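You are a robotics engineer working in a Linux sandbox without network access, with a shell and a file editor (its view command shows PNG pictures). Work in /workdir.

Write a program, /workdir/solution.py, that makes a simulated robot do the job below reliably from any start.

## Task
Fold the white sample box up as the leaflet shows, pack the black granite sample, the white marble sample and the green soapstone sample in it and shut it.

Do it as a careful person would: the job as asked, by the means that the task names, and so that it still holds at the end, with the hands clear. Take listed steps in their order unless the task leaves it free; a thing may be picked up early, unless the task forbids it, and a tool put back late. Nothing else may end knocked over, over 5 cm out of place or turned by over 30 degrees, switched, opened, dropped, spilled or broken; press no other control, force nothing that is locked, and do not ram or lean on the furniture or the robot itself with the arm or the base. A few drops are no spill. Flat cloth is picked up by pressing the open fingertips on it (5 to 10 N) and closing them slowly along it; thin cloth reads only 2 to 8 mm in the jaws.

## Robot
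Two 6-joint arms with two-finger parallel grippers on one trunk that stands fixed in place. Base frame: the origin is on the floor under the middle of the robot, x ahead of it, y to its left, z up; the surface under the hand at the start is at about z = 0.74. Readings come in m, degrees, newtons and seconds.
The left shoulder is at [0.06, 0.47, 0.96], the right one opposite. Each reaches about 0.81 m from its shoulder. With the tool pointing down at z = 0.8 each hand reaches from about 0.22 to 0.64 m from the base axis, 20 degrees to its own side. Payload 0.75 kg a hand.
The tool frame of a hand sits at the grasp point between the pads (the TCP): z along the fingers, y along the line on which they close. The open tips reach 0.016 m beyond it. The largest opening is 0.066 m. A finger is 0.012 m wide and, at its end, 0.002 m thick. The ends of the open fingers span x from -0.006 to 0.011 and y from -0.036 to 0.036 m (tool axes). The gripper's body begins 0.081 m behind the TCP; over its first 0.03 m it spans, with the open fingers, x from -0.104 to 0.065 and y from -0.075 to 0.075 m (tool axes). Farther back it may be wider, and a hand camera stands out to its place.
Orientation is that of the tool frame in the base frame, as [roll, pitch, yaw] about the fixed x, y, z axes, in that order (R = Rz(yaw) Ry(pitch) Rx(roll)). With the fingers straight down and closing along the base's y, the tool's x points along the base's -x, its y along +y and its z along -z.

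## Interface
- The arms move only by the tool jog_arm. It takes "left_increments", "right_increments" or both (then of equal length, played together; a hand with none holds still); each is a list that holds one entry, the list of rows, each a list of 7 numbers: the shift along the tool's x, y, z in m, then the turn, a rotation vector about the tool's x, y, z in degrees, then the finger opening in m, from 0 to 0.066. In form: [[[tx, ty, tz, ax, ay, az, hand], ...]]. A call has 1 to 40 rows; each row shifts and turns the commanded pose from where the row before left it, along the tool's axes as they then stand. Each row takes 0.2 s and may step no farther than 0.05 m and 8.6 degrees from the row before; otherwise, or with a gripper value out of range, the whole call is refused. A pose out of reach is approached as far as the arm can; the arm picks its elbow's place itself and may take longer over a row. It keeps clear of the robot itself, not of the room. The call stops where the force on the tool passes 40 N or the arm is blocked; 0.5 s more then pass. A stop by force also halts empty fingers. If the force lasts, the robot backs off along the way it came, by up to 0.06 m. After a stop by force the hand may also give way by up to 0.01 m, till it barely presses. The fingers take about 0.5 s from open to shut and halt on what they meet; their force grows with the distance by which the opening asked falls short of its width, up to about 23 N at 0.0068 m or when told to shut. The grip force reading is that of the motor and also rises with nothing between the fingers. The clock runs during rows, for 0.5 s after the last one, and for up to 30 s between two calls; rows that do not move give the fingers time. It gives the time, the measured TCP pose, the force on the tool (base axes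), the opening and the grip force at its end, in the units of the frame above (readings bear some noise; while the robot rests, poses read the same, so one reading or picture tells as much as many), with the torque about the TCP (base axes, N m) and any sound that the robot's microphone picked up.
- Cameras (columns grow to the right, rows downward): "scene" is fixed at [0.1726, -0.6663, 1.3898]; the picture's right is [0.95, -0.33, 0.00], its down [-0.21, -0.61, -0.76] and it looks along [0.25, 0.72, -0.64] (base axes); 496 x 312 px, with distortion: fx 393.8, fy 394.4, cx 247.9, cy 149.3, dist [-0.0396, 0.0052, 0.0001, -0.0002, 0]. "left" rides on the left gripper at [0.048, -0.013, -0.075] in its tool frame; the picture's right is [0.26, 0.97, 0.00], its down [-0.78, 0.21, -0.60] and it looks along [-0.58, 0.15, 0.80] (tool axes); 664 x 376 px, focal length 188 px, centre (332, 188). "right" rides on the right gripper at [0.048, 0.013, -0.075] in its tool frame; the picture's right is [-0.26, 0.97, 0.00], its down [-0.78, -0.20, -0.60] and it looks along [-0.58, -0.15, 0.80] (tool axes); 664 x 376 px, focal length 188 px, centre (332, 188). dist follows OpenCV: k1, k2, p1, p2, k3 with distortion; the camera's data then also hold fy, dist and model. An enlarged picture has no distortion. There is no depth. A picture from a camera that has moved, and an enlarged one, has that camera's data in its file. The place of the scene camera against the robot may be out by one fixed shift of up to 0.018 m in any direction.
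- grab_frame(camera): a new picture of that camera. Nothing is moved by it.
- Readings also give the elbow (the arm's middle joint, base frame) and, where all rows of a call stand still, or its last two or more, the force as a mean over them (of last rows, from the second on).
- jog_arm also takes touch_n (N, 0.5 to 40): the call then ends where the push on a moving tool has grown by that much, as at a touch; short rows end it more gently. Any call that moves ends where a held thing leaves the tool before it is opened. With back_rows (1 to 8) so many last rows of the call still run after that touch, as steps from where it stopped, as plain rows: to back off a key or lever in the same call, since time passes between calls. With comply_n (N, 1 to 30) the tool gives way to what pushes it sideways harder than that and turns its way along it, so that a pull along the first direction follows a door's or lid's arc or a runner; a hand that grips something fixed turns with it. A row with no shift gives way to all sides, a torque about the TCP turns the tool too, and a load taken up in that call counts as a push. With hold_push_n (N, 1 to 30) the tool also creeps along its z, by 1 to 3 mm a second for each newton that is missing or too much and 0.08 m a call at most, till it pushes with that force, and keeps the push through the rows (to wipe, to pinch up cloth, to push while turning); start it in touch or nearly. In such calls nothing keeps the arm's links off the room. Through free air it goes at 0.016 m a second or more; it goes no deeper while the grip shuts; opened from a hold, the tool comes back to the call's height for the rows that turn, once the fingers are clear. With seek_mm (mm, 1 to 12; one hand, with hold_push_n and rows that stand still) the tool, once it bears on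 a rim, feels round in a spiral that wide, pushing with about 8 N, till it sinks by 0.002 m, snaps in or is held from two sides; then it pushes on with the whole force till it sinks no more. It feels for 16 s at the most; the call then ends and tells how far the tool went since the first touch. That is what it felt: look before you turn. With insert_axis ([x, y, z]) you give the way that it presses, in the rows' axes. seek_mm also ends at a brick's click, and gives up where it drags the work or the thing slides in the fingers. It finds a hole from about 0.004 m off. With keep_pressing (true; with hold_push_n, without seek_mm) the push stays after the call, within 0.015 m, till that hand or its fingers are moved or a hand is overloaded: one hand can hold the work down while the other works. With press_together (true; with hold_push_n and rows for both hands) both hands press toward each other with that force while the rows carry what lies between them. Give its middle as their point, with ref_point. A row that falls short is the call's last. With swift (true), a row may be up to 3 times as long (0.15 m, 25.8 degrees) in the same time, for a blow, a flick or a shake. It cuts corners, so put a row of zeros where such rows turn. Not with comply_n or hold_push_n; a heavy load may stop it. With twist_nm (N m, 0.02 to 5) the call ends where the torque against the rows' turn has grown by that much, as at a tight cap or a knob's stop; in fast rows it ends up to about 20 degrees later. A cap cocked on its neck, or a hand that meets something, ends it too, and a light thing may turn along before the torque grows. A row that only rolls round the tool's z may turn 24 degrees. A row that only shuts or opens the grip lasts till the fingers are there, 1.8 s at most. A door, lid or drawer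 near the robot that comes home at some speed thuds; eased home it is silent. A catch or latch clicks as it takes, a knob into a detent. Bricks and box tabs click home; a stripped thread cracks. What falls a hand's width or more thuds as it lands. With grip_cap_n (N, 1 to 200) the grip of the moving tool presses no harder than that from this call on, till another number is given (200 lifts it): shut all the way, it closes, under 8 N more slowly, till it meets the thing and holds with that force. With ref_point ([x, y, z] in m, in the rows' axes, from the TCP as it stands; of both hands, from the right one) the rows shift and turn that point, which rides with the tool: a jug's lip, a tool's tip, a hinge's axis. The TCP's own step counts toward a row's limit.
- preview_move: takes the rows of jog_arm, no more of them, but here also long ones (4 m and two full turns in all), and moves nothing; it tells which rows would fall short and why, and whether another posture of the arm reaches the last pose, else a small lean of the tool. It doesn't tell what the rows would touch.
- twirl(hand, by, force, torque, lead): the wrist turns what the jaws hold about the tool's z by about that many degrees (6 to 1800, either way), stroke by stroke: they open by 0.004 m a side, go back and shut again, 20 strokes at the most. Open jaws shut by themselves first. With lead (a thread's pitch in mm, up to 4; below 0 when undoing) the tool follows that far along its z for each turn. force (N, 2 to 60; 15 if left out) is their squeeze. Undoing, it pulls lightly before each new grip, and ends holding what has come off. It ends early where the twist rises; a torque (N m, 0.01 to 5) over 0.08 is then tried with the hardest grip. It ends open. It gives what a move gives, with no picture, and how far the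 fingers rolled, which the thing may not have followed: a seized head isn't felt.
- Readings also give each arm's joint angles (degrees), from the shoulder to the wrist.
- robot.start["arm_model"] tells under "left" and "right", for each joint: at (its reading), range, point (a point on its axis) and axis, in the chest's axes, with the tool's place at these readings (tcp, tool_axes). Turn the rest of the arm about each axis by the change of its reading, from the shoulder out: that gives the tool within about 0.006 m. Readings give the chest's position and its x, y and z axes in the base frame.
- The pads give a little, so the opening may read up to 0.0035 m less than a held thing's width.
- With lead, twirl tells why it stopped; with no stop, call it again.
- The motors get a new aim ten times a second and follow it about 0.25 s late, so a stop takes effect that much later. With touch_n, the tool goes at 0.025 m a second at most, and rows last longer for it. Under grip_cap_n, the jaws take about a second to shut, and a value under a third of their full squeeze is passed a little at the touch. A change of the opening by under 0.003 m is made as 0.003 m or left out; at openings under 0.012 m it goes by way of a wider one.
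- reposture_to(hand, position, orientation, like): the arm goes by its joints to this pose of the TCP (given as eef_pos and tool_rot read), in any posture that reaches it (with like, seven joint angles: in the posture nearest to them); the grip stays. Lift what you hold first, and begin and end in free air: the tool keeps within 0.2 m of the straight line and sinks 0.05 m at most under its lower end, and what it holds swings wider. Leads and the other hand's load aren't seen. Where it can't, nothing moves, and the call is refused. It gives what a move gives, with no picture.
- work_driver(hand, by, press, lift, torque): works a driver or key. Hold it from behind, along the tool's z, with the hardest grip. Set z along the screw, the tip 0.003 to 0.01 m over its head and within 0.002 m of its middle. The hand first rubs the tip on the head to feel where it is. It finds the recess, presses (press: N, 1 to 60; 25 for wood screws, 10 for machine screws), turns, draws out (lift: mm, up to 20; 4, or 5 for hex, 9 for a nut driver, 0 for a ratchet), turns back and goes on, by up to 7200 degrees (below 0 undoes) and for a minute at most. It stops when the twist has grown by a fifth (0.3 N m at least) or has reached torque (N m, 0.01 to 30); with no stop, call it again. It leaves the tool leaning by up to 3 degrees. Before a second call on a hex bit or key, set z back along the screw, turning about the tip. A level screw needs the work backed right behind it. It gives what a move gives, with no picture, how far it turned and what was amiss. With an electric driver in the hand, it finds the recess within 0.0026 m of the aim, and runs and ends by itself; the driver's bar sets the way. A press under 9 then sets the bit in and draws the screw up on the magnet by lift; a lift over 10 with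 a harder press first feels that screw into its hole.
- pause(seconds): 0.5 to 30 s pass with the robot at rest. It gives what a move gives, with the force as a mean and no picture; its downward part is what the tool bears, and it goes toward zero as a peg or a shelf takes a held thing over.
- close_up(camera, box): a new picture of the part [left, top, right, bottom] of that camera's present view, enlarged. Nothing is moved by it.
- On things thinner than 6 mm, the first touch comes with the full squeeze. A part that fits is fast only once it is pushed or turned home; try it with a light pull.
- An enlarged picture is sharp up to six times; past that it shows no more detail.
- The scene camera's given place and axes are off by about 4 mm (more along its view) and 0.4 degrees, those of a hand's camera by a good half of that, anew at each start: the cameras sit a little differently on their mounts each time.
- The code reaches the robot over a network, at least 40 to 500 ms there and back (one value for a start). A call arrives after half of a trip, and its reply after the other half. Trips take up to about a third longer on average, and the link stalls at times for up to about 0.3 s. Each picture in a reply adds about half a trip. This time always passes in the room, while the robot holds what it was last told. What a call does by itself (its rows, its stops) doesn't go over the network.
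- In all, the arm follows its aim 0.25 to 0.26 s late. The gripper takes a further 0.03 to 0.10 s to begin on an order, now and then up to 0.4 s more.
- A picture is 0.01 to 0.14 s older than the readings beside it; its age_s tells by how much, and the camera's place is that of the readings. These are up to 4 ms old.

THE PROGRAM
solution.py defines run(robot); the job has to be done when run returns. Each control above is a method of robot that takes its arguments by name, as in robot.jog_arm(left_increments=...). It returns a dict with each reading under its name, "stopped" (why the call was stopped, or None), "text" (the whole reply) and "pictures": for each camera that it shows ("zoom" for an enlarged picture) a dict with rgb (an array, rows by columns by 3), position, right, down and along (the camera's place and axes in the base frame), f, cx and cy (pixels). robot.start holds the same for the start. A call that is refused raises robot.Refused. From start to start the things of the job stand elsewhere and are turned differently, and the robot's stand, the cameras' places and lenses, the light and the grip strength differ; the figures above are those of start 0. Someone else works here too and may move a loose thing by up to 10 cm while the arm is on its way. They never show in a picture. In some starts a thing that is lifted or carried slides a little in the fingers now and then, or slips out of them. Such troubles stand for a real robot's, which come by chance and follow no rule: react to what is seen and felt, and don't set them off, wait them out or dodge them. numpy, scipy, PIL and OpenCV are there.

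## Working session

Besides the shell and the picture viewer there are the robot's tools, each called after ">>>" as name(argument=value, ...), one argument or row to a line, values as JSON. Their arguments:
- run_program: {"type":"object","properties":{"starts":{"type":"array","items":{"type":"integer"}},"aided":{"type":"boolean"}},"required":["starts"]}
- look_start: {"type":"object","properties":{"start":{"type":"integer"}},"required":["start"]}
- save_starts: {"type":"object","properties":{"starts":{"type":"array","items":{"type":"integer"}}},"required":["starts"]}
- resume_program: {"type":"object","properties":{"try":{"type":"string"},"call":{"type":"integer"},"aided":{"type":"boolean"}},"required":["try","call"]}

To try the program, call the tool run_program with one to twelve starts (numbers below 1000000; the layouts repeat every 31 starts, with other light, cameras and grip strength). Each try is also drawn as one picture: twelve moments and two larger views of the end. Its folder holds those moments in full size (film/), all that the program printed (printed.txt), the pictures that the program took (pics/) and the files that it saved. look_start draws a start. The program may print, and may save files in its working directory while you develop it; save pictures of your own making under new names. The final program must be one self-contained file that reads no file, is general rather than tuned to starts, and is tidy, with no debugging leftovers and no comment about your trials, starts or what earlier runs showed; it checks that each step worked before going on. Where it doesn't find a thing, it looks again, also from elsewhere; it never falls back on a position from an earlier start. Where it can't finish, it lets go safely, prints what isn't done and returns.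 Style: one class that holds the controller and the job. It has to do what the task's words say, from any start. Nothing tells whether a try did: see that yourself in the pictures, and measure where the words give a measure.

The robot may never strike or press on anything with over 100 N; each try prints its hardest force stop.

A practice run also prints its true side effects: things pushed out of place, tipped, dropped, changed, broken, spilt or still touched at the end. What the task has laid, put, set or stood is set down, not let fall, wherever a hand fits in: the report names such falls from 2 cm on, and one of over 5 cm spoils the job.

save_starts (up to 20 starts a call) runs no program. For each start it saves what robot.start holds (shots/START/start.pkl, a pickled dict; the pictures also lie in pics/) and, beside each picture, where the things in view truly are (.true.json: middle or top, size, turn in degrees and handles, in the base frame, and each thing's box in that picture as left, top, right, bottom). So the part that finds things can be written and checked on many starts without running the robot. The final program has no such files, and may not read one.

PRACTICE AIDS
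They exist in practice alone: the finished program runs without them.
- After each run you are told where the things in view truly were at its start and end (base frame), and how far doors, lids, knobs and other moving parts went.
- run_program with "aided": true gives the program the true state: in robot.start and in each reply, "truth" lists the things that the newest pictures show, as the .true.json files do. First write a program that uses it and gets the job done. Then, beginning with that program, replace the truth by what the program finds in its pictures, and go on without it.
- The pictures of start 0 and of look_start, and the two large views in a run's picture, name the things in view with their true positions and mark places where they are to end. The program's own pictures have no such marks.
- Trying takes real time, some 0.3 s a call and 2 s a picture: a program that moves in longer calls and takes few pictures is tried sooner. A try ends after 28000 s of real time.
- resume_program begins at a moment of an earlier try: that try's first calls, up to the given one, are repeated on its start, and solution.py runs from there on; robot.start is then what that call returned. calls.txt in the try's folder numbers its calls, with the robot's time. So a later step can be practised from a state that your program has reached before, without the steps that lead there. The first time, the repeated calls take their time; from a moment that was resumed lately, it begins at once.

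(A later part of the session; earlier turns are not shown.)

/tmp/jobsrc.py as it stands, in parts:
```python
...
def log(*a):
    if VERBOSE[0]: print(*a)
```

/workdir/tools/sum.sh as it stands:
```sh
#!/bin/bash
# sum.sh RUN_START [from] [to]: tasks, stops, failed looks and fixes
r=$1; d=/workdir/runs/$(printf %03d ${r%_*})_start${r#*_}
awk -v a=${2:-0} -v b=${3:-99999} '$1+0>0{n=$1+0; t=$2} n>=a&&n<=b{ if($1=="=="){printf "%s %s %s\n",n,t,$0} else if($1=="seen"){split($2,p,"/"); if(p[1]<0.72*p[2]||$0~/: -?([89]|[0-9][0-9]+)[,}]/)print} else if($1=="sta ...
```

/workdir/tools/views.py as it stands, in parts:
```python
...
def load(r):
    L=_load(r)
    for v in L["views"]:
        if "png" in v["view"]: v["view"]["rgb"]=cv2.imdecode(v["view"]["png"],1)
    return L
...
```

```bash
cd /workdir && bash tools/sum.sh 57_30 212 300 | cut -c1-220 | head -60; cat src/25_find.py | sed -n 1,110p
```

```text
225 nudge R tip 19,-66,8 miss -1,1,1 F 6,3,2 g11.8 front=89.7 top=70.0 inner=107.1 box 420,-52,19 !! right held thing left the tool; the commanded pose is now the measure
238 t605 == tuck the inner wall down 1;
260 follow R tip 19,-67,12 miss -1,-4,5 F -5,-0,1 g28.0 front=88.5 top=72.7 inner=93.4 front earL=89.5 box 420,-53,19 !! right held thing left the tool; the commanded pos
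270 t675 == tuck the inner wall down 2;
 seen 28/49 v39 [11. 1.2 1. ] {sideR: -3, front earR: 3}
292 follow R tip 17,-66,12 miss 2,-3,4 F 13,6,-1 g27.2 front=88.5 top=72.7 inner=93.6 box 418,-48,18 !! right held thing left the tool; the commanded pose is now the meas

    # ---------------------------------------------------------------- finding things by their silhouettes

    def robot_solids(self):
        """The robot as convex solids, each given by its corners."""
        solids = [cuboid((-0.2, -0.6, TABLE), (BODY_FRONT, 0.6, BODY_TOP - 0.03))]
        for hand in HANDS:
            pose, points, _ = self.true_chain(hand)
            parts = self.finger_solids(self.opening(hand))
            parts += [cuboid(*block) * MM for block in HAND_BLOCKS[:1] + HAND_BLOCKS[2:]]
            solids += [carry(pose, part) for part in parts]
            ball = cuboid([-0.035] * 3, [0.035] * 3)
            solids += [np.vstack([points[k] + ball, points[k + 1] + ball]) for k in (1, 2)]
        return solids

    def finger_solids(self, gap):
        corners = self.hand_corners(gap)[-8 * len(FINGER):]
        return [corners[corners[:, 1] * s > -1e-9] for s in (1, -1)]

    def finger_mask(self, view):
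        """The pixels of a hand's camera that its own open fingers hide."""
        mask = self.cover(view, self.finger_solids(OPEN), camera=self.mount(view["hand"]))
        mask[-50:] = True
        return mask

    def stone_solids(self, without=None):
        return [carry(pose, cuboid(-STONE / 2, STONE / 2)) for name, pose in self.stones.items() if name != without]

    @staticmethod
    def leaflet_solid(pose):
        return carry(pose, cuboid((-LEAFLET[0] / 2, 0, -2 * MM), (LEAFLET[0] / 2, LEAFLET[1], 0)))

    def cover(self, view, solids, rim=0, camera=None):
        """The pixels that convex solids cover, with a rim of so many pixels."""
        camera = self.camera(view)[0] if camera is None else camera
        mask = np.zeros(view["grey"].shape, "u1")
        for corners in solids:
            depth = (corners - camera[:3, 3]) @ camera[:3, 2] - 10 * MM
            front, behind = corners[depth > 0], corners[depth <= 0]
            if len(front):
                share = depth[depth > 0, None] / (depth[depth > 0, None] - depth[depth <= 0])
                cuts = front[:, None] + share[..., None] * (behind - front[:, None])
                pixels = self.project(view, camera, np.vstack([front, cuts.reshape(-1, 3)]))[0]
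                cv2.fillConvexPoly(mask, cv2.convexHull(np.round(pixels * 8).astype("i4")), 1, shift=3)
        return (cv2.dilate(mask, np.ones((2 * rim + 1,) * 2, "u1")) if rim else mask) > 0

    def draw_box(self, view, camera, place=None, folds=None):
        """The box as the camera would see it: 1 on its white faces, 0 on its cut edges and all round it."""
        shift = np.eye(4) if place is None else flat_frame(*place) @ np.linalg.inv(self.box())
        poses = self.panel_poses(folds)
        owner, flat, starts, cut = self.corners
        poses = (shift @ np.array([poses[name] for name in NAMES]))[owner]
        lower = np.einsum("nij,nj->ni", poses[:, :3, :3], flat[:, 0]) + poses[:, :3, 3]
        outward = np.einsum("nij,nj->ni", poses[:, :3, :3], flat[:, 1])
        sight = camera[:3, 3] - lower
        near = (np.sum(sight * poses[:, :3, 2], 1) > CARD / 2)[:, None]
        faces = lower + np.array([near, ~near]) * poses[:, :3, 2] * CARD
        pixels = np.round(self.project(view, camera, faces)[0] * 8).astype("i4")
        striped = cut & (np.sum(sight * outward, 1) > 0)
        following = np.arange(1, len(owner) + 1)
        following[starts[1:] - 1] = starts[:-1]
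        stripes = np.stack([pixels[0], pixels[0, following], pixels[1, following], pixels[1]], 1)
        mask = np.zeros(view["grey"].shape, "u1")
        for k in np.argsort(np.maximum.reduceat(faces[..., 2].max(0), starts[:-1])):
            own = slice(starts[k], starts[k + 1])
            for stripe in stripes[own][striped[own]]:
                cv2.fillConvexPoly(mask, stripe, 0, shift=3)
            cv2.fillPoly(mask, [pixels[0, own]], 1, shift=3)
        return mask

    @staticmethod
    def model_corners():
        """The corners of all panels: panel number, place and outward normal, each panel's first, and which start a cut."""
        owner, flat, cut = [], [], []
        for number, (_, _, _, outline, uncut) in enumerate(PANELS.values()):
            corners = np.c_[outline, np.zeros(len(outline))] * MM
            following = np.roll(corners, -1, 0)
            sense = np.sign(np.cross(corners, following)[:, 2].sum())
            flat += zip(corners, sense * np.cross(unit(following - corners), EZ))
            owner += [number] * len(corners)
            cut += [k not in uncut for k in range(len(corners))]
        return np.array(owner), np.array(flat), np.searchsorted(owner, np.arange(len(PANELS) + 1)), np.array(cut)

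    @staticmethod
    def support(evidence, mask):
        """The sum of the evidence under a mask."""
        x, y, width, height = cv2.boundingRect(mask.view("u1"))
        part = np.s_[y:y + height, x:x + width]
        return float(np.einsum("ij,ij->", evidence[part], mask[part].astype("f4")))

    def card_evidence(self, view):
        """How much each pixel speaks for the box's card; nothing where other things are known to be."""
        others = self.stone_solids() + ([] if self.leaflet is None else [self.leaflet_solid(self.leaflet)])
        camera = self.camera(view)[0]
        unknown = view["robot"] | self.cover(view, others, 2)
        rows, columns = np.indices(unknown.shape)
        rays = np.dstack([(np.dstack([columns, rows]) - view["centre"]) / view["focal"], np.ones(unknown.shape)])
        fall = np.maximum(-rays @ camera[2, :3], 0.5)
        area = ((camera[2, 3] - TABLE - 0.02) / view["focal"] / MM) ** 2 / fall ** 2
        return (view["card"] * ~unknown * area).astype("f4"), camera

    def search_box(self, view, outcomes=({},), places=None):
        """The place of the box and the angles of its loose folds that explain a picture best.

        outcomes give the loose folds with the angles that they may be expected at; places are where the box may be.
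        """
        evidence, camera = self.card_evidence(view)
        known = self.state[BOX_AT:BOX_AT + 3]
        spread = np.maximum(np.sqrt(np.diag(self.cov)[BOX_AT:BOX_AT + 3]), (4 * MM, 4 * MM, 1.5 * DEG))
```

```bash
cd /workdir && sed -n 110,150p src/25_find.py; d=runs/057_start21; grep -n -E "^(219|220|221|222|223|224) " $d/log.txt | cut -c1-100; awk '/^219 /{p=1} /^225 /{p=0} p' $d/log.txt | cut -c1-260
```

```text
        def score(place, folds):
            change = np.r_[(place - known) / spread, [(folds[name] - expected[name]) / 10 for name in folds]]
            return self.support(evidence, self.draw_box(view, camera, place, folds)) - 25 * np.log1p(change ** 2).sum()

        def settle_place(start, size=0.004, halvings=2):
            return climb(lambda place: score(place, folds), start, size * np.array([1, 1, 5]), halvings)

        found = []
        for expected in outcomes:
            place, folds = known, dict(expected)
            if places is not None:
                likely = sorted(places, key=lambda start: -score(start, folds))[:8]
                place = max((settle_place(start, 0.024, 3) for start in likely), key=lambda fit: fit[1])[0]
            for step, reach in ((3, 240), (3, 30), (1.5, 6)):
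                place = settle_place(place)[0]
                for name in expected:
                    low, high = FOLD_RANGE[KIND[name]]
                    angles = np.arange(max(low, folds[name] - reach), min(high, folds[name] + reach), step)
                    folds[name] = max([folds[name], *angles], key=lambda angle: score(place, {**folds, name: angle}))
            found.append((*settle_place(place), folds))
        place, _, folds = max(found, key=lambda fit: fit[1] + BENEFIT * (fit is found[0]))
        return place, folds

    def search_leaflet(self, views):
        """The pose of the leaflet, a sheet that leans back from its foot: paper inside its lower edges, wood outside."""
        slope, half = frame(turn(EX * LEAFLET_SLOPE)), LEAFLET[0] / 2
        probes = []
        for inset, sign in itertools.product((0.005, 0.015, 0.03), (1, -1)):
            foot = np.linspace((-half, sign * inset, 0), (half, sign * inset, 0), 20)
            flank = np.linspace((half - sign * inset, 0.01, 0), (half - sign * inset, 0.12, 0), 6)
            points = np.vstack([carry(slope, foot) if sign > 0 else foot, carry(slope, np.r_[flank, flank * (-1, 1, 1)])])
            probes += [(*point, sign) for point in points]
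        probes, looks = np.array(probes), []
        for view in views:
            camera = self.camera(view)[0]
            known = view["robot"] | (cv2.dilate(self.draw_box(view, camera), np.ones((5, 5), "u1")) > 0)
            looks.append((view, camera, (cv2.medianBlur(view["card"], 5) * ~known).astype("f4")))

        def score(spots, yaw):
            points = carry(flat_frame(0, 0, yaw), probes[:, :3]) + np.c_[spots, np.zeros(len(spots))][:, None]
387:219 t568 station:1375 slide L tip 107,75,67 miss -0,-3,-3 F -0,-0,-5 g48.1 
388:220 t573 look_over:1139 travel L tip 31,19,116 miss 0,-1,-1 F 10,-3,0 g65.9 
389:221 t573 survey:1204 look_over left 
395:222 t580 park:1504 travel L tip 238,-173,213 miss -0,0,-1 F -8,-1,1 g65.9 
396:223 t584 set_up:1538 travel R tip -112,-4,65 miss 3,-0,-3 F -0,-1,4 g59.9 
397:224 t584 clamp:1718 set_up right 
219 t568 station:1375 slide L tip 107,75,67 miss -0,-3,-3 F -0,-0,-5 g48.1 
220 t573 look_over:1139 travel L tip 31,19,116 miss 0,-1,-1 F 10,-3,0 g65.9 
221 t573 survey:1204 look_over left 
   found [424.   52.  145.4] {'sideR': 84}
   seen 177/180 v32 [5.  0.3 0.5] {}
   amiss []
   folds {'front': 45, 'inner': 10, 'sideR': 83, 'front earR': 85, 'back earR': 77, 'sideL': 81, 'front earL': 80, 'back earL': 79}
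  choose right [ 0 27 -1  0] room 12.5 False False
222 t580 park:1504 travel L tip 238,-173,213 miss -0,0,-1 F -8,-1,1 g65.9 
223 t584 set_up:1538 travel R tip -112,-4,65 miss 3,-0,-3 F -0,-1,4 g59.9 
224 t584 clamp:1718 set_up right 
   seen 49/67 v33 [5.2 1.1 0.3] {}
```

```bash
cd /workdir && d=runs/057_start21; awk '/^205 /{p=1} /^210 /{p=0} p' $d/log.txt | cut -c1-260;  awk '/^232 /{p=1} /^260 /{p=0} p' $d/log.txt | cut -c1-230
```

```text
205 t533 raise_panel:2185 hook L tip -1,-36,85 miss -1,-2,2 F 12,-5,3 g32.9 front=91.0 top=10.6 inner=18.2 front earR=94.7 front earL=93.0 
206 t534 raise_panel:2185 hook L tip -1,-36,85 miss -1,-2,2 F 9,-4,3 g32.9 
207 t536 raise_panel:2185 hook L tip 1,-44,114 miss 1,-4,-3 F -1,0,-4 g32.5 front=45.5 top=3.1 inner=9.9 front earR=84.7 front earL=80.5 
208 t538 look_over:1139 travel L tip 28,-75,124 miss 1,-2,1 F 12,2,1 g65.5 
209 t538 survey:1204 look_over left 
   found [456.2 149.8 158.8] {'front': 48}
   seen 212/230 v30 [ 3.4  3.  -0.3] {}
   amiss []
   folds {'front': 46, 'inner': 10, 'sideR': 69, 'front earR': 86, 'back earR': 79, 'sideL': 80, 'front earL': 81, 'back earL': 81}
== tuck the inner wall down 0
232 t599 clamp:1718 set_up right 
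   seen 49/67 v34 [5.3 1.6 0.4] {'front earL': -6}
233 t602 tuck:1775 clamp R tip 112,-3,8 miss 0,1,-2 F -0,7,4 g59.5 
234 t604 tuck:1775 clamp R tip 109,-6,11 miss -2,-2,1 F -0,3,0 g1.7 sideR=88.6 box 423,52,145 
235 t605 clamp:1721 hold_down R tip 108,-6,11 miss -3,-2,5 F -2,1,22 g1.7 
  choose left (-20, 0, 1) room 14.7 False False
236 t609 set_up:1538 travel L tip -19,-162,79 miss 1,2,-2 F -1,-0,3 g44.1 box 423,51,145 
237 t609 tuck:1777 set_up left 
   seen 60/63 v35 [3.8 4.4 0.5] {'front earL': -6}
238 t611 <lambda>:2217 tuck L tip -20,-161,47 miss 0,3,1 F 4,2,3 g44.1 
239 t615 tuck:1785 follow L tip -19,-83,52 miss 1,-9,-2 F -1,-9,11 g43.3 front=90.9 top=14.0 inner=16.9 front earR=96.4 front earL=96.2 box 422,51,145 
240 t616 tuck:1785 follow L tip -21,-86,49 miss -1,-32,5 F -5,-9,8 g48.5 front earR=101.4 front earL=101.0 box 422,50,145 
241 t618 tuck:1785 follow L tip -24,-92,45 miss -4,-35,17 F 11,-4,25 g46.2 front=88.5 top=3.3 inner=10.4 front earR=89.5 front earL=89.5 
242 t619 tuck:1788 follow L tip -23,-89,47 miss -3,-34,3 F -1,-6,0 g49.0 front=90.6 top=5.2 sideR=89.5 box 420,48,144 tilt1 
243 t620 tuck:1789 follow L tip -22,-98,28 miss -2,-40,-0 F -4,-2,2 g45.8 front=83.1 top=6.3 inner=11.9 box 420,48,144 
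244 t622 tuck:1790 follow L tip -24,-106,13 miss -4,-40,6 F 14,-9,9 g35.3 front=90.6 top=10.6 inner=13.9 
245 t623 squeeze:1806 nudge L tip -24,-103,11 miss -4,-36,4 F 14,-10,4 g27.0 inner=12.6 front earR=90.9 front earL=90.5 
246 t624 squeeze:1809 nudge L tip -25,-98,11 miss -5,-31,5 F -11,-6,7 g18.8 
247 t626 squeeze:1809 nudge L tip -26,-94,10 miss -6,-27,5 F -12,-5,6 g10.6 
248 t627 squeeze:1809 nudge L tip -25,-88,10 miss -5,-20,5 F 2,-6,4 g0.0 top=9.0 box 420,47,143 
249 t628 squeeze:1820 nudge L tip -24,-88,7 miss -4,-21,5 F 9,-6,10 g0.0 
250 t629 tuck:1791 squeeze L tip -28,-109,13 miss -8,-61,10 F 22,-18,9 g62.1 front=91.6 top=11.0 inner=9.2 sideR=88.3 front earR=112.5 sideL=88.1 front earL=112.4 box 414,38,139 
251 t632 tuck:1791 squeeze L tip -20,-66,86 miss -0,-18,-6 F 0,-4,-6 g65.5 inner=16.9 front earR=96.8 wingR=1.0 front earL=96.6 box 412,36,137 
252 t633 tuck:1793 let_go R tip 109,-1,10 miss -4,2,1 F 2,-6,1 g3.0 front earR=95.7 front earL=95.4 box 412,37,138 
253 t634 let_go:1497 set_gap R tip 112,-3,11 miss -1,-0,2 F 1,-7,-1 g49.8 front=62.6 top=4.2 inner=10.8 sideR=81.7 front earR=83.8 front earL=87.0 box 354,-1,127 
254 t636 tuck:1793 let_go R tip 110,1,56 miss -2,4,-11 F 0,-3,-6 g49.8 front=52.0 front earR=82.9 front earL=85.8 box 351,-3,127 
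255 t642 park:1504 travel R tip -133,375,216 miss 2,0,2 F -3,-7,-1 g49.8 
256 t644 look_over:1139 travel L tip 29,16,114 miss 2,-2,-4 F 2,-1,-5 g65.9 
257 t644 survey:1204 look_over left 
   found [382.8  22.4 127.8] {'front': 48, 'top': 52, 'inner': 75}
   seen 21/189 v36 [81.7 58.  16.4] {'front': -10, 'top': 45, 'inner': 62, 'sideR': 14, 'front earL': -6}
   amiss None
   found [376.8  19.4 127.5] {'front': 50, 'sideR': 92, 'front earR': -10, 'back earR': 77, 'sideL': 87, 'front earL': -38, 'back earL': 85, 'top': 40, 'inner': 15}
   seen 16/206 v36 [73.7 47.3 18. ] {'front': 8, 'top': 43, 'inner': 11, 'sideR': 15, 'front earR': -92, 'front earL': -124, 'back earL': 6}
   amiss None
   found [382.8  21.4 127.3] {'front': 50, 'top': 46, 'inner': 76}
   seen 27/114 v36 [21.2 18.9  0.1] {'front': -4, 'top': 42, 'inner': 66, 'sideR': 4, 'front earL': -6}
   amiss None
   found [377.8  18.4 127.4] {'front': 50, 'sideR': 90, 'front earR': -14, 'back earR': 77, 'sideL': 87, 'front earL': -40, 'back earL': 84, 'top': 40, 'inner': 15}
   seen 55/150 v36 [26.3 19.  -0.2] {'top': 36, 'inner': 4, 'sideR': 12, 'front earR': -103, 'front earL': -126, 'back earL': 4}
   amiss None
258 t666 look_over:1139 travel L tip 22,-93,183 miss -1,-1,0 F -11,0,-1 g65.9 
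259 t666 survey:1204 look_over left 
   found [355.8   0.4 126.6] {'front': 52, 'top': 57, 'inner': 56}
   seen 10/179 v37 [74.3 57.9 18. ] {'top': 53, 'inner': 46, 'sideR': 9, 'front earL': -6}
   amiss None
   found [354.8  -0.6 126.3] {'front': 50, 'sideR': 81, 'front earR': 85, 'back earR': 74, 'sideL': 87, 'front earL': 80, 'back earL': 72, 'top': 62, 'inner': 56}
   seen 5/160 v37 [68.6 61.1 17.3] {'top': 58, 'inner': 45, 'sideL': 4, 'front earL': -6, 'back earL': -8}
   amiss None
   found [354.8  -0.6 126.5] {'front': 50, 'top': 57, 'inner': 54}
   seen 81/95 v37 [ 4.9  2.7 -0.2] {'top': 55, 'inner': 45, 'sideR': 9, 'front earL': -6}
   amiss []
   folds {'front': 52, 'top': 59, 'inner': 56, 'sideR': 90, 'front earR': 85, 'back earR': 77, 'sideL': 89, 'front earL': 80, 'back earL': 80}
== tuck the inner wall down 1
```

```bash
cd /workdir && cat tools/dev.py | head -120; ls runs/057_start21; grep -E "^ *(239|240|241|242)[ .:]" runs/057_start21/calls.txt | cut -c1-400
```

```text
import pickle
np.set_printoptions(precision=1, suppress=True, linewidth=200)
SHORT = {"front": "front wall", "top": "wall top", "inner": "inner wall", "back": "back wall", "lid": "lid", "flap": "lid flap"}
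for _e, _w in (("R", "right"), ("L", "left")):
    SHORT.update({"side" + _e: _w + " side", "front ear" + _e: _w + " front ear", "back ear" + _e: _w + " back ear", "wing" + _e: _w + " lid wing"})


LOG = open("log.txt", "w")
def log(*a): print(*a, file=LOG, flush=True)


class Spy:
    def __init__(s, robot):
        s.r, s.start, s.Refused, s.n, s.truth, s.job, s.last = robot, robot.start, robot.Refused, 0, {}, None, {}
        s.rec = []; s.keep(robot.start)
    def keep(s, r):
        s.fresh = set()
        for t in r.get("truth") or []:
            s.truth[t["name"]] = t; s.fresh.add(t["name"])
        if "t" in r: s.t = r["t"]
    def __getattr__(s, name):
        def call(**k):
            r = getattr(s.r, name)(**k); s.n += 1; s.keep(r)
            import sys
            f, who = sys._getframe(1), []
            while f and len(who) < 2:
                if f.f_code.co_name not in ("play", "move_both", "move", "sweep_through", "take", "run", "<module>", "<dictcomp>", "<listcomp>"): who.append((f.f_code.co_name, f.f_lineno))
                f = f.f_back
            o = f"{s.n} t{s.t:.0f} " + (f"{who[1][0]}:{who[1][1]} {who[0][0]}" if len(who) > 1 else "")
            j = s.job
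            for h in HANDS:
                if h + "_increments" in k and j is not None:
                    back = np.linalg.inv(j.box()); q = j.solve(h, j.read_pose(r, h))[0]
                    tip = carry(back @ j.true_chain(h, q)[0], TIP); want = carry(back @ j.true_chain(h, j.goal[h])[0], TIP)
                    s.rec.append(dict(n=s.n, h=h, q=q, cmd=j.solve(h, j.command[h])[0], goal=j.goal[h].copy(), load=j.load[h].copy(), head=j.heading[h].copy(), band=j.band[h].copy(), F=r[h + "_wrist_force"], M=r[h + "_moment"], stopped=r["stopped"], gap=r[h + "_finger_gap"], grip=r[h + "_grip_force"]))
                    fm = lambda v: ",".join("%.0f" % x for x in v)
                    o += f" {h[0].upper()} tip {fm(tip / MM)} miss {fm((tip - want) / MM)} F {fm(back[:3, :3] @ r[h + '_wrist_force'])} g{r[h + '_finger_gap'] / MM:.1f}"
            if "camera" in k: o += " " + k["camera"]
            now = {n: s.truth["white sample box " + w]["now"] for n, w in SHORT.items() if "white sample box " + w in s.fresh}
            o += "".join(f" {n}={v:.1f}" for n, v in now.items() if abs(v - s.last.get(n, 0)) > .8)
            s.last.update({n: v for n, v in now.items() if abs(v - s.last.get(n, 0)) > .8})
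            b = s.truth.get("white sample box")
            if b and (b["centre"][:2], b["yaw"], b["tilt"]) != s.last.get("box"):
                s.last["box"] = (b["centre"][:2], b["yaw"], b["tilt"]); o += f" box {b['centre'][0] * 1e3:.0f},{b['centre'][1] * 1e3:.0f},{b['yaw'] % 360:.0f}" + (f" tilt{b['tilt']}" if b["tilt"] else "")
            extra = [l for l in r["text"].split("\n") if l and l != "taken" and not l.startswith(("left_", "right_", "chest", "t:", "stops so far", "left joints", "right joints"))]
            log(o, ("!! " + " | ".join(extra)[:200]) if extra else "")
            return r
        return call


class Dev(Job):
    SKIP = ("robot", "views", "reply", "marks", "edges", "skin", "corners", "blind")
    def __init__(s, robot):
        s.views, s.marks, s.stage = [], {}, 0
        super().__init__(Spy(robot)); s.robot.job = s
    def true_folds(s):
        return {n: s.robot.truth["white sample box " + w]["now"] for n, w in SHORT.items() if "white sample box " + w in s.robot.fresh}
    def true_box(s):
        b = s.robot.truth.get("white sample box")
        return b and (b["centre"], b["yaw"], b["tilt"])
    def take(s, hand):
        p = s.robot.grab_frame(camera=hand)["pictures"][hand]
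        import cv2
        s.views.append(dict(n=s.robot.n, view=dict({k: v for k, v in p.items() if k != "rgb"}, hand=hand, png=cv2.imencode(".png", p["rgb"])[1]), state=s.state.copy(), cov=s.cov.astype("f4"), truth=s.true_folds(), box=s.true_box(), joints=dict(s.joints), gaps={h: s.opening(h) for h in HANDS}, clicks=s.clicks, stones=dict(s.stones), leaflet=s.leaflet, tstones={n: s.robot.truth.get(w) for n, w in STONES.items()}))
        return s.prepare(hand, p)
    def errors(s):
        t = s.true_box()
        if not t: return np.zeros(3), {}
        e = np.r_[(s.state[BOX_AT:BOX_AT + 2] - t[0][:2]) / MM, (s.state[BOX_AT + 2] / DEG - t[1] + 180) % 360 - 180]
        return e, {n: round(s.fold(n) - a) for n, a in s.true_folds().items() if abs(s.fold(n) - a) > 2.5}
    def observe(s, v, *a):
        a, b = super().observe(v, *a)
        log("   seen %d/%d" % ((a & b).sum(), a.sum()), "v%d" % (len(s.views) - 1), *s.errors())
        return a, b
    def fit_box(s, view, outcomes=({},), *a, **k):
        s.views[-1].setdefault("fit", (s.state.copy(), s.cov.astype("f4"), outcomes, a))
        return super().fit_box(view, outcomes, *a, **k)
    def spot_stone(s, view, name, within=None):
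        ok = super().spot_stone(view, name, within); t = s.robot.truth.get(STONES[name])
        if t and ok: p = s.stones[name]; log("     stone err", (p[:3, 3] - t["centre"]) / MM, round((np.arctan2(p[1, 0], p[0, 0]) / DEG - t["yaw"]) % 180 - 90))
        return ok
    def survey(s, hand, *o, **k):
        super().survey(hand, *o, **k)
        e, f = s.errors(); f = {n: d for n, d in f.items() if abs(d) > 8 and not (n in FRONT_EARS and s.fold("top") > 30) and not (n in ("top", "inner") and abs(f.get("top", 0) + f.get("inner", 0)) < 8)}
        if FIX and (f or np.hypot(*e[:2]) > 15):
            log("FIX", e, f); print("FIX", s.robot.n, e, f)
            for n in f: s.expect(n, s.true_folds()[n], 1)
            if np.hypot(*e[:2]) > 15: s.state[BOX_AT:BOX_AT + 3] -= e * (MM, MM, DEG); s.doubt_box(.002, .01)
        log("   folds", {n: round(s.fold(n)) for n in NAMES if abs(s.fold(n)) > 2})
    def work(s, *tasks):
        def marked(step):
            def go(tries):
                s.note(s.robot.pause(seconds=.5)); s.mark(); return step(tries)
            return go
        super().work(*[(a, b, marked(c)) for a, b, c in tasks])
    def mark(s):
        import zlib
        s.marks[str(s.robot.n)] = (s.robot.n, zlib.compress(pickle.dumps({k: v for k, v in s.__dict__.items() if k not in s.SKIP}))); log("MARK", s.robot.n)
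    def stages(s):
        def staged(k, f):
            def go(): s.stage = k; f()
            return go
        return [(w, staged(k, f)) for k, (w, f) in enumerate(super().stages())][s.stage:LAST if s.robot.start["t"] > 1 or not RESUME else 9]
    def dump(s):
        pickle.dump(dict(start={k: v for k, v in s.robot.start.items()}, views=s.views, rec=s.robot.rec, marks=s.marks, wood=s.wood), open("log.pkl", "wb"))


def run(robot, kind=Dev):
    import base64, zlib, time
    if RESUME and robot.start["t"] > 1:
        job = kind.__new__(kind)
        saved = [(n, pickle.loads(zlib.decompress(base64.b64decode(b)))) for n, b in RESUME]
        n, d = min(saved, key=lambda e: sum(np.abs(Job.read_pose(robot.start, h) - e[1]["command"][h]).sum() for h in HANDS))
        job.cramped, job.dice, job.whim = [], np.random.default_rng(0), 0.; job.__dict__.update(d)
        job.robot, job.views, job.marks, job.edges, job.skin, job.corners = Spy(robot), [], {}, job.model_edges(), job.model_skin(), job.model_corners()
        job.robot.n, job.reply, job.robot.job = n, robot.start, job
        job.blind = {h: job.finger_mask(dict(hand=h, grey=np.zeros((376, 664)), focal=188., centre=np.array([331.5, 187.5]))) for h in HANDS}
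    else:
calls.txt
film
film.png
log.pkl
log.txt
pics
printed.txt
solution.py
239 614.6 s jog_arm
240 616.2 s jog_arm
241 617.5 s jog_arm
242 618.8 s jog_arm
```

```bash
cd /workdir && python3 - <<'E'
import pickle, numpy as np
np.set_printoptions(precision=1, suppress=True, linewidth=200)
for run,ns in (('057_start21',range(238,246)),('057_start30',range(218,223))):
    d=pickle.load(open(f'runs/{run}/log.pkl','rb'))
    for r in d['rec']:
        if r['n'] in ns:
            print(r['n'], r['h'][0], 'q',np.degrees(r['q']),'cmd-q',np.degrees(r['cmd']-r['q']),'goal-q',np.degrees(r['goal']-r['q']),'F',r['F'],'M',r['M'])
E
```

```text
238 l q [ 24.3  57.   49.1  20.4  79.7 -12.7] cmd-q [-0.3 -0.1  0.7 -0.4 -0.3 -0.2] goal-q [-0.2 -0.3  0.7 -0.2 -0.9 -0.1] F [-4.4, 1.2, 3.3] M [0.13, 0.09, 0.02]
239 l q [32.2 53.6 54.8 20.9 74.6 -5.4] cmd-q [ 3.8  1.2  1.2  0.2 -0.5  0.7] goal-q [ 0.9 -0.1 -0.1  0.1 -0.3  0.4] F [5.5, 6.9, 11.1] M [-0.19, 0.31, -0.21]
240 l q [32.1 53.6 55.1 20.4 73.3 -4.5] cmd-q [ 3.4  0.2  0.6  0.3 -1.   1.2] goal-q [ 3.   0.7 -0.2  0.8 -0.7  0.9] F [9.3, 4.5, 7.6] M [-0.16, 0.42, -0.39]
241 l q [33.2 53.5 55.  15.6 71.9 -1.4] cmd-q [ 1.1  2.6  1.  -1.5 -1.6  0.8] goal-q [ 3.4  1.8 -0.   0.5 -1.3  0.6] F [-7.2, 9.2, 24.9] M [-0.43, 0.91, -0.39]
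242 l q [32.3 53.7 55.1 19.3 72.6 -3.9] cmd-q [2.7 0.1 0.7 1.4 0.2 0.1] goal-q [ 2.8  0.6 -0.1  1.9 -0.   0.3] F [4.3, 4.7, 0.4] M [0.11, -0.29, 0.09]
243 l q [33.  54.9 55.5 14.6 70.4 -1.4] cmd-q [ 1.2  1.2  0.5 -0.5 -0.1  0.9] goal-q [ 3.6  0.4 -0.5  1.5  0.2  0.6] F [4.2, -0.2, 2.3] M [-0.17, 0.16, -0.08]
244 l q [39.2 57.6 52.1 -5.2 71.4 12. ] cmd-q [ 3.1  1.1 -0.   0.3 -0.   0.8] goal-q [ 3.7  0.5  0.   1.1 -0.3  0.5] F [-6.9, 15.5, 9.3] M [-0.6, 0.39, -0.26]
245 l q [39.7 58.  51.8 -5.4 71.6 12.3] cmd-q [ 3.5  0.3  0.   1.  -0.2  0.5] goal-q [ 3.2  0.2  0.4  1.4 -0.5  0.2] F [-5.9, 16.4, 4.0] M [-0.41, 0.17, -0.19]
218 r q [23.1 42.6 77.3 24.8 61.9 -8.2] cmd-q [-0.4  0.5  0.2 -0.4 -0.4  0.2] goal-q [-0.1 -0.1  0.1 -0.2  0.   0.1] F [1.9, 2.2, 2.4] M [-0.04, 0.11, 0.04]
219 r q [33.  44.5 73.2 24.3 61.2  2.5] cmd-q [ 2.1  1.4 -0.6 -0.1 -0.3  0.4] goal-q [-0.4 -0.2 -0.5 -0.1  0.2 -0.2] F [-6.1, -12.0, 9.0] M [0.13, 0.19, 0.13]
220 r q [34.  46.2 71.  23.6 61.   4.4] cmd-q [ 0.9  0.8 -0.3 -0.1 -0.7  0.2] goal-q [ 0.6 -0.1  0.1  0.6 -0.6 -0.4] F [-9.8, -9.8, 5.2] M [0.16, -0.06, 0.02]
221 r q [35.3 47.7 70.  18.2 60.4  8.2] cmd-q [-1.3  1.5 -0.4 -1.9 -0.2  0.7] goal-q [ 0.9  0.2 -0.3  0.2 -0.2  0.2] F [-9.5, -1.2, 9.7] M [0.26, 0.22, 0.09]
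222 r q [42.6 53.6 61.  -2.4 67.5 24.9] cmd-q [-0.8  1.2 -0.4 -0.8  0.5  0.2] goal-q [-0.2  0.2 -0.1  0.   0.5 -0.4] F [-7.4, -4.8, 6.2] M [0.29, 0.03, 0.01]
```

```bash
cd /workdir && for d in runs/05[67]_start*; do echo "## $d"; grep -E " (follow) " $d/log.txt | head -2 | sed -E 's/^([0-9]+) t[0-9]+ [a-z_<>]+:[0-9]+ /\1 /; s/ front ear[LR]=[-0-9.]+//g; s/ side[LR]=[-0-9.]+//g; s/ box.*//' | cut -c1-120; done
```

```text
## runs/056_start11
206 follow L tip -16,-73,51 miss 4,1,-2 F 6,-12,9 g43.6 front=90.9 top=39.6 inner=30.8 
207 follow L tip -20,-59,43 miss 0,-4,-1 F 7,-10,5 g49.5 top=63.7 inner=26.1 
## runs/056_start12
212 follow L tip -16,-77,51 miss 4,-3,-3 F 11,-10,10 g42.8 front=91.3 top=41.7 inner=22.0
213 follow L tip -22,-65,44 miss -2,-10,-0 F 3,-4,6 g49.0 top=67.8 inner=19.7 
## runs/056_start13
245 follow L tip -15,-74,49 miss 5,-0,-5 F 8,-9,9 g43.2 front=91.1 top=48.3 inner=21.8
246 follow L tip -20,-63,43 miss 0,-8,-1 F 12,-7,5 g48.8 top=69.1 inner=18.2 
## runs/056_start16
190 follow L tip -14,-74,49 miss 6,-0,-5 F 7,-10,10 g43.5 front=91.0 top=39.9 inner=31.1 
191 follow L tip -19,-61,38 miss 1,-7,-6 F 7,-8,5 g50.3 top=71.0 inner=26.3 
## runs/056_start17
212 follow L tip -17,-72,53 miss 3,2,-1 F 7,-11,9 g43.2 front=90.8 top=34.9 inner=29.6
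213 follow L tip -23,-59,45 miss -3,-5,1 F 2,-3,3 g49.9 top=60.0 inner=25.1 
## runs/056_start18
224 follow L tip -14,-73,49 miss 6,1,-5 F 7,-10,9 g43.5 front=90.8 top=41.4 inner=35.8 
225 follow L tip -18,-60,41 miss 2,-5,-3 F 8,-7,6 g49.5 top=63.0 inner=30.5 
## runs/056_start5
203 follow L tip -16,-74,53 miss 4,-0,-1 F 7,-10,9 g43.9 front=90.9 top=33.7 inner=27.6 
204 follow L tip -20,-63,44 miss -0,-8,-0 F 10,-8,6 g49.7 top=63.2 inner=22.9
## runs/056_start6
198 follow L tip -15,-70,50 miss 5,4,-3 F 7,-9,9 g43.8 front=90.7 top=44.8 inner=27.0 
199 follow L tip -20,-60,43 miss -0,-5,-1 F 9,-7,5 g49.7 top=66.2 inner=22.3 
## runs/057_start12
234 follow L tip -17,-73,49 miss 3,1,-5 F 8,-11,10 g43.6 front=91.3 top=49.5 inner=25.7
235 follow L tip -22,-60,43 miss -2,-5,-1 F 8,-8,6 g49.7 top=68.5 inner=22.3
## runs/057_start17
210 follow L tip -19,-73,52 miss 1,1,-2 F 9,-9,9 g43.5 front=90.9 top=37.7 inner=26.6
211 follow L tip -23,-63,44 miss -3,-8,0 F 8,-7,5 g50.2 top=63.2 inner=22.3 
## runs/057_start19
198 follow L tip -16,-83,51 miss 4,-9,-3 F -2,-10,14 g43.6 front=91.3 top=22.1 inner=23.0
199 follow L tip -21,-74,45 miss -1,-19,1 F 15,-6,9 g49.0 top=56.4 inner=21.4
## runs/057_start21
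239 follow L tip -19,-83,52 miss 1,-9,-2 F -1,-9,11 g43.3 front=90.9 top=14.0 inner=16.9
240 follow L tip -21,-86,49 miss -1,-32,5 F -5,-9,8 g48.5
## runs/057_start22
211 follow L tip -16,-74,50 miss 4,-0,-3 F 10,-10,10 g43.5 front=91.2 top=42.1 inner=24.6
212 follow L tip -20,-63,43 miss -0,-9,-1 F 12,-8,6 g50.1 top=68.4 inner=20.7 
## runs/057_start23
204 follow L tip -16,-76,48 miss 4,-2,-5 F 7,-10,10 g43.7 front=91.1 top=40.8 inner=32.4
205 follow L tip -20,-62,40 miss 0,-7,-5 F 8,-8,6 g49.4 top=66.7 inner=28.0
## runs/057_start25
234 follow L tip -16,-77,50 miss 4,-3,-4 F 9,-10,11 g43.0 front=91.4 top=41.6 inner=23.2
235 follow L tip -20,-65,43 miss -0,-10,-1 F 9,-6,6 g49.8 top=67.9 inner=20.3
## runs/057_start27
189 follow L tip -18,-73,52 miss 2,1,-1 F 7,-8,9 g43.3 front=90.8 top=35.2 inner=26.5
190 follow L tip -22,-60,44 miss -2,-5,-1 F 6,-6,5 g49.8 top=63.3 inner=22.6
## runs/057_start28
207 follow L tip -14,-67,50 miss 6,7,-4 F 8,-6,8 g44.0 front=90.6 top=49.3 inner=26.1 
208 follow L tip -17,-60,42 miss 3,-5,-2 F 8,-5,5 g50.2 top=70.0 inner=21.5 
## runs/057_start30
219 follow R tip 16,-71,49 miss -4,3,-5 F -10,-9,9 g43.5 front=91.1 top=40.2 inner=32.5
220 follow R tip 21,-62,43 miss 1,-7,-1 F -13,-6,5 g50.3 top=59.2 inner=27.6 
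```

```bash
cd /workdir && for d in runs/05[67]_start*; do echo "## $d $(grep -c '== tuck' $d/log.txt) tucks; $(grep -c '== click' $d/log.txt) presses"; awk '/ nudge /{ if(match($0,/top=[-0-9.]+/))t=substr($0,RSTART,RLENGTH); if(match($0,/inner=[-0-9.]+/))i=substr($0,RSTART,RLENGTH); match($0,/ g[0-9.]+/); g=substr($0,RSTART,RLENGTH); match($0,/tip [-0-9,]+/); p=substr($0,RSTART+4,RLENGTH-4); split(p,pp,","); match($0,/F [-0-9,]+/); f=substr($0,RSTART+2,RLENGTH-2); split(f,ff,","); printf "[%s z%s F%s %s/%s%s]", g, pp[3], ff[3], substr(t,5,2), substr(i,7,3), ($0~/click/?" CLICK":"") ($0~/left the/?" LEFT":"")} / squeeze [LR] /{n++; if(n==2){print ""; exit}}' $d/log.txt; done
```

```text
## runs/056_start11 1 tucks; 1 presses
[ g28.1 z11 F-2 /][ g22.1 z11 F1 88/73.][ g13.2 z11 F7 68/105][ g8.6 z10 F8 68/110][ g8.6 z10 F17 68/110][ g8.6 z10 F21 70/110][ g8.6 z10 F27 72/107][ g8.6 z10 F14 73/106]
## runs/056_start12 1 tucks; 0 presses
[ g28.8 z7 F-3 /58.][ g23.8 z7 F0 92/67.][ g14.4 z7 F0 71/101][ g8.6 z7 F-1 70/110][ g8.6 z7 F14 70/110][ g8.6 z7 F19 71/109][ g8.6 z7 F25 72/108][ g8.6 z7 F9 72/108]
## runs/056_start13 1 tucks; 1 presses
[ g28.1 z6 F-4 /59.][ g22.8 z6 F-1 88/73.][ g12.9 z6 F1 70/105][ g8.6 z6 F-2 70/110][ g8.6 z6 F12 70/110][ g8.6 z6 F19 70/109][ g8.6 z6 F26 74/106][ g8.6 z6 F9 75/106]
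## runs/056_start16 1 tucks; 1 presses
[ g28.4 z9 F-0 /][ g23.0 z9 F0 89/71.][ g15.8 z9 F1 72/98.][ g8.6 z9 F1 69/110][ g8.6 z9 F20 69/110][ g8.6 z9 F23 70/109][ g8.6 z8 F29 74/106][ g8.6 z8 F14 75/105]
## runs/056_start17 1 tucks; 1 presses
[ g29.0 z11 F-0 /][ g23.8 z11 F7 94/64.][ g19.5 z11 F11 80/84.][ g8.6 z11 F9 70/109][ g8.6 z11 F20 70/109][ g8.6 z11 F25 70/108][ g8.6 z11 F16 72/108]
## runs/056_start18 1 tucks; 1 presses
[ g27.9 z9 F-1 /][ g22.8 z9 F3 89/71.][ g21.0 z9 F8 85/79.][ g10.2 z9 F9 68/109][ g8.7 z9 F7 70/109][ g8.7 z8 F18 75/105][ g8.7 z8 F23 79/101][ g8.7 z6 F25 79/101 CLICK][ g8.7 z6 F9 79/101]
## runs/056_start5 1 tucks; 1 presses
[ g28.8 z12 F-1 /][ g23.5 z12 F4 94/64.][ g19.2 z12 F8 82/82.][ g8.6 z12 F9 70/109][ g8.6 z11 F20 70/109][ g8.6 z11 F25 72/108][ g8.6 z11 F16 72/108]
## runs/056_start6 1 tucks; 1 presses
[ g28.9 z10 F-1 /][ g22.2 z10 F5 88/73.][ g14.4 z10 F8 70/101][ g8.6 z10 F10 70/110][ g8.6 z10 F18 70/110][ g8.7 z9 F24 74/106][ g8.7 z9 F16 74/106]
## runs/057_start12 2 tucks; 1 presses
[ g28.1 z6 F-2 /][ g23.0 z6 F0 89/71.][ g13.7 z7 F0 70/103][ g8.3 z6 F-1 70/110][ g8.3 z7 F11 70/110][ g8.3 z6 F17 70/110][ g8.3 z6 F19 70/109][ g8.3 z6 F20 71/109][ g8.3 z6 F10 71/108][ g28.1 z6 F-2 71/108][ g20.2 z6 F-3 71/108][ g12.2 z6 F-3 71/108][ g8.3 z6 F0 71/102][ g8.3 z6 F12 71/102][ g8.3 z6 F15 71/102][ g8.3 z6 F22 71/102][ g8.3 z6 F24 71/102][ g8.3 z6 F8 79/101]
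## runs/057_start17 1 tucks; 1 presses
[ g27.8 z10 F-0 /][ g23.8 z10 F-1 92/67.][ g16.8 z10 F1 74/94.][ g8.6 z10 F2 70/109][ g8.6 z10 F17 70/109][ g8.6 z10 F23 71/108][ g8.6 z9 F28 76/104][ g8.6 z9 F12 76/104]
## runs/057_start19 1 tucks; 1 presses
[ g28.4 z7 F2 /58.][ g21.2 z7 F-3 83/80.][ g11.9 z6 F-0 78/100 LEFT][ g8.6 z6 F0 78/101][ g8.6 z6 F11 78/101][ g8.6 z6 F16 78/101][ g8.6 z6 F22 79/101 CLICK][ g8.6 z6 F5 79/101]
## runs/057_start21 6 tucks; 0 presses
[ g27.0 z11 F4 /12.][ g18.8 z11 F7 /12.][ g10.6 z10 F6 /12.][ g0.0 z10 F4 9./12.][ g0.0 z7 F10 9./12.]
## runs/057_start22 1 tucks; 1 presses
[ g28.5 z9 F-1 /][ g23.7 z9 F4 92/68.][ g20.7 z10 F7 83/81.][ g8.7 z10 F8 71/108][ g8.7 z9 F18 71/108][ g8.7 z9 F23 73/106][ g8.7 z8 F28 78/101][ g8.7 z8 F14 78/101 CLICK]
## runs/057_start23 1 tucks; 1 presses
[ g28.8 z5 F-5 /][ g23.0 z5 F1 89/72.][ g12.5 z5 F1 70/105][ g8.4 z6 F0 77/102][ g8.4 z5 F12 77/102][ g8.4 z5 F19 77/102][ g8.4 z5 F25 77/102][ g8.4 z5 F9 77/102]
## runs/057_start25 1 tucks; 2 presses
[ g28.3 z6 F-0 /59.][ g22.6 z7 F-1 88/74.][ g15.1 z7 F-1 72/99.][ g8.5 z7 F-2 69/110][ g8.5 z6 F14 69/110][ g8.5 z6 F20 69/110][ g8.5 z6 F25 71/108][ g8.5 z5 F10 72/107]
## runs/057_start27 1 tucks; 1 presses
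[ g28.6 z10 F-4 /][ g23.2 z10 F5 91/69.][ g20.9 z9 F8 84/79.][ g17.8 z9 F9 77/90.][ g8.8 z9 F10 71/108][ g8.8 z9 F17 75/105][ g8.8 z8 F22 79/101 CLICK][ g8.8 z8 F15 79/101]
## runs/057_start28 1 tucks; 1 presses
[ g28.1 z10 F-2 /][ g24.3 z10 F6 93/66.][ g20.5 z10 F10 83/81.][ g8.6 z10 F11 71/109][ g8.6 z9 F21 72/107][ g8.6 z9 F24 75/105][ g8.6 z9 F16 76/104]
## runs/057_start30 6 tucks; 0 presses
[ g28.8 z7 F-3 /59.][ g23.2 z8 F0 89/71.][ g11.8 z8 F2 70/107 LEFT][ g8.5 z8 F1 70/110][ g8.5 z8 F12 70/110][ g8.5 z8 F20 70/110][ g8.5 z8 F26 70/110][ g8.5 z8 F11 70/109]
```

```bash
cd /workdir && python3 - <<'E'
import pickle, numpy as np, glob, re
for run in sorted(glob.glob('runs/05[67]_start*')):
    d=pickle.load(open(f'{run}/log.pkl','rb'))
    ns=[int(l.split()[0]) for l in open(run+'/log.txt') if ' nudge ' in l][:8]
    r=[r for r in d['rec'] if r['n'] in ns and r['gap']<.0095]
    print(run[5:], [(round(x['gap']*1e3,1), x['grip']) for x in r][1:2], [int(np.linalg.norm(x['F'])) for x in r])
E
grep -n "MARK" runs/057_start30/log.txt | sed -n 1,20p | tr '\n' ' '; grep -n "MARK" runs/057_start21/log.txt | tr '\n' ' '; grep -h "left the tool" runs/057_start30/log.txt | head -1 | cut -c1-400
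```

```text
056_start11 [(8.6, 26.2)] [10, 18, 22, 28, 19]
056_start12 [(8.6, 30.6)] [2, 15, 21, 26, 14]
056_start13 [(8.6, 24.2)] [3, 12, 18, 27, 11]
056_start16 [(8.6, 28.5)] [7, 20, 25, 29, 19]
056_start17 [(8.6, 30.3)] [11, 19, 25, 21]
056_start18 [(8.7, 19.7)] [7, 17, 25, 26]
056_start5 [(8.6, 22.8)] [9, 20, 25, 15]
056_start6 [(8.6, 24.4)] [10, 18, 24, 17]
057_start12 [(8.3, 31.7)] [16, 12, 17, 19, 22]
057_start17 [(8.6, 25.1)] [9, 18, 25, 28, 17]
057_start19 [(8.6, 29.7)] [12, 13, 17, 23, 4]
057_start21 [(0.0, 25.4)] [7, 14]
057_start22 [(8.7, 23.0)] [8, 19, 22, 28, 14]
057_start23 [(8.4, 32.8)] [9, 13, 19, 24, 9]
057_start25 [(8.5, 32.7)] [15, 14, 20, 26, 11]
057_start27 [(8.8, 17.6)] [10, 17, 22, 15]
057_start28 [(8.6, 24.9)] [11, 25, 26, 16]
057_start30 [(8.5, 32.2)] [8, 14, 25, 26, 16]
60:MARK 17 104:MARK 47 127:MARK 59 176:MARK 93 200:MARK 104 221:MARK 117 245:MARK 133 268:MARK 148 288:MARK 160 331:MARK 189 403:MARK 239 452:MARK 271 501:MARK 303 550:MARK 335 599:MARK 367 60:MARK 17 93:MARK 38 144:MARK 71 167:MARK 83 214:MARK 115 222:MARK 116 244:MARK 130 267:MARK 145 290:MARK 160 330:MARK 183 372:MARK 210 462:MARK 260 556:MARK 310 612:MARK 335 744:MARK 394 795:MARK 429 225 t586 squeeze:1809 nudge R tip 19,-66,8 miss -1,1,1 F 6,3,2 g11.8 front=89.7 top=70.0 inner=107.1 box 420,-52,19 !! stopped in row 2 (right hand): the held thing left the tool; the commanded pose is now the measured one
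```

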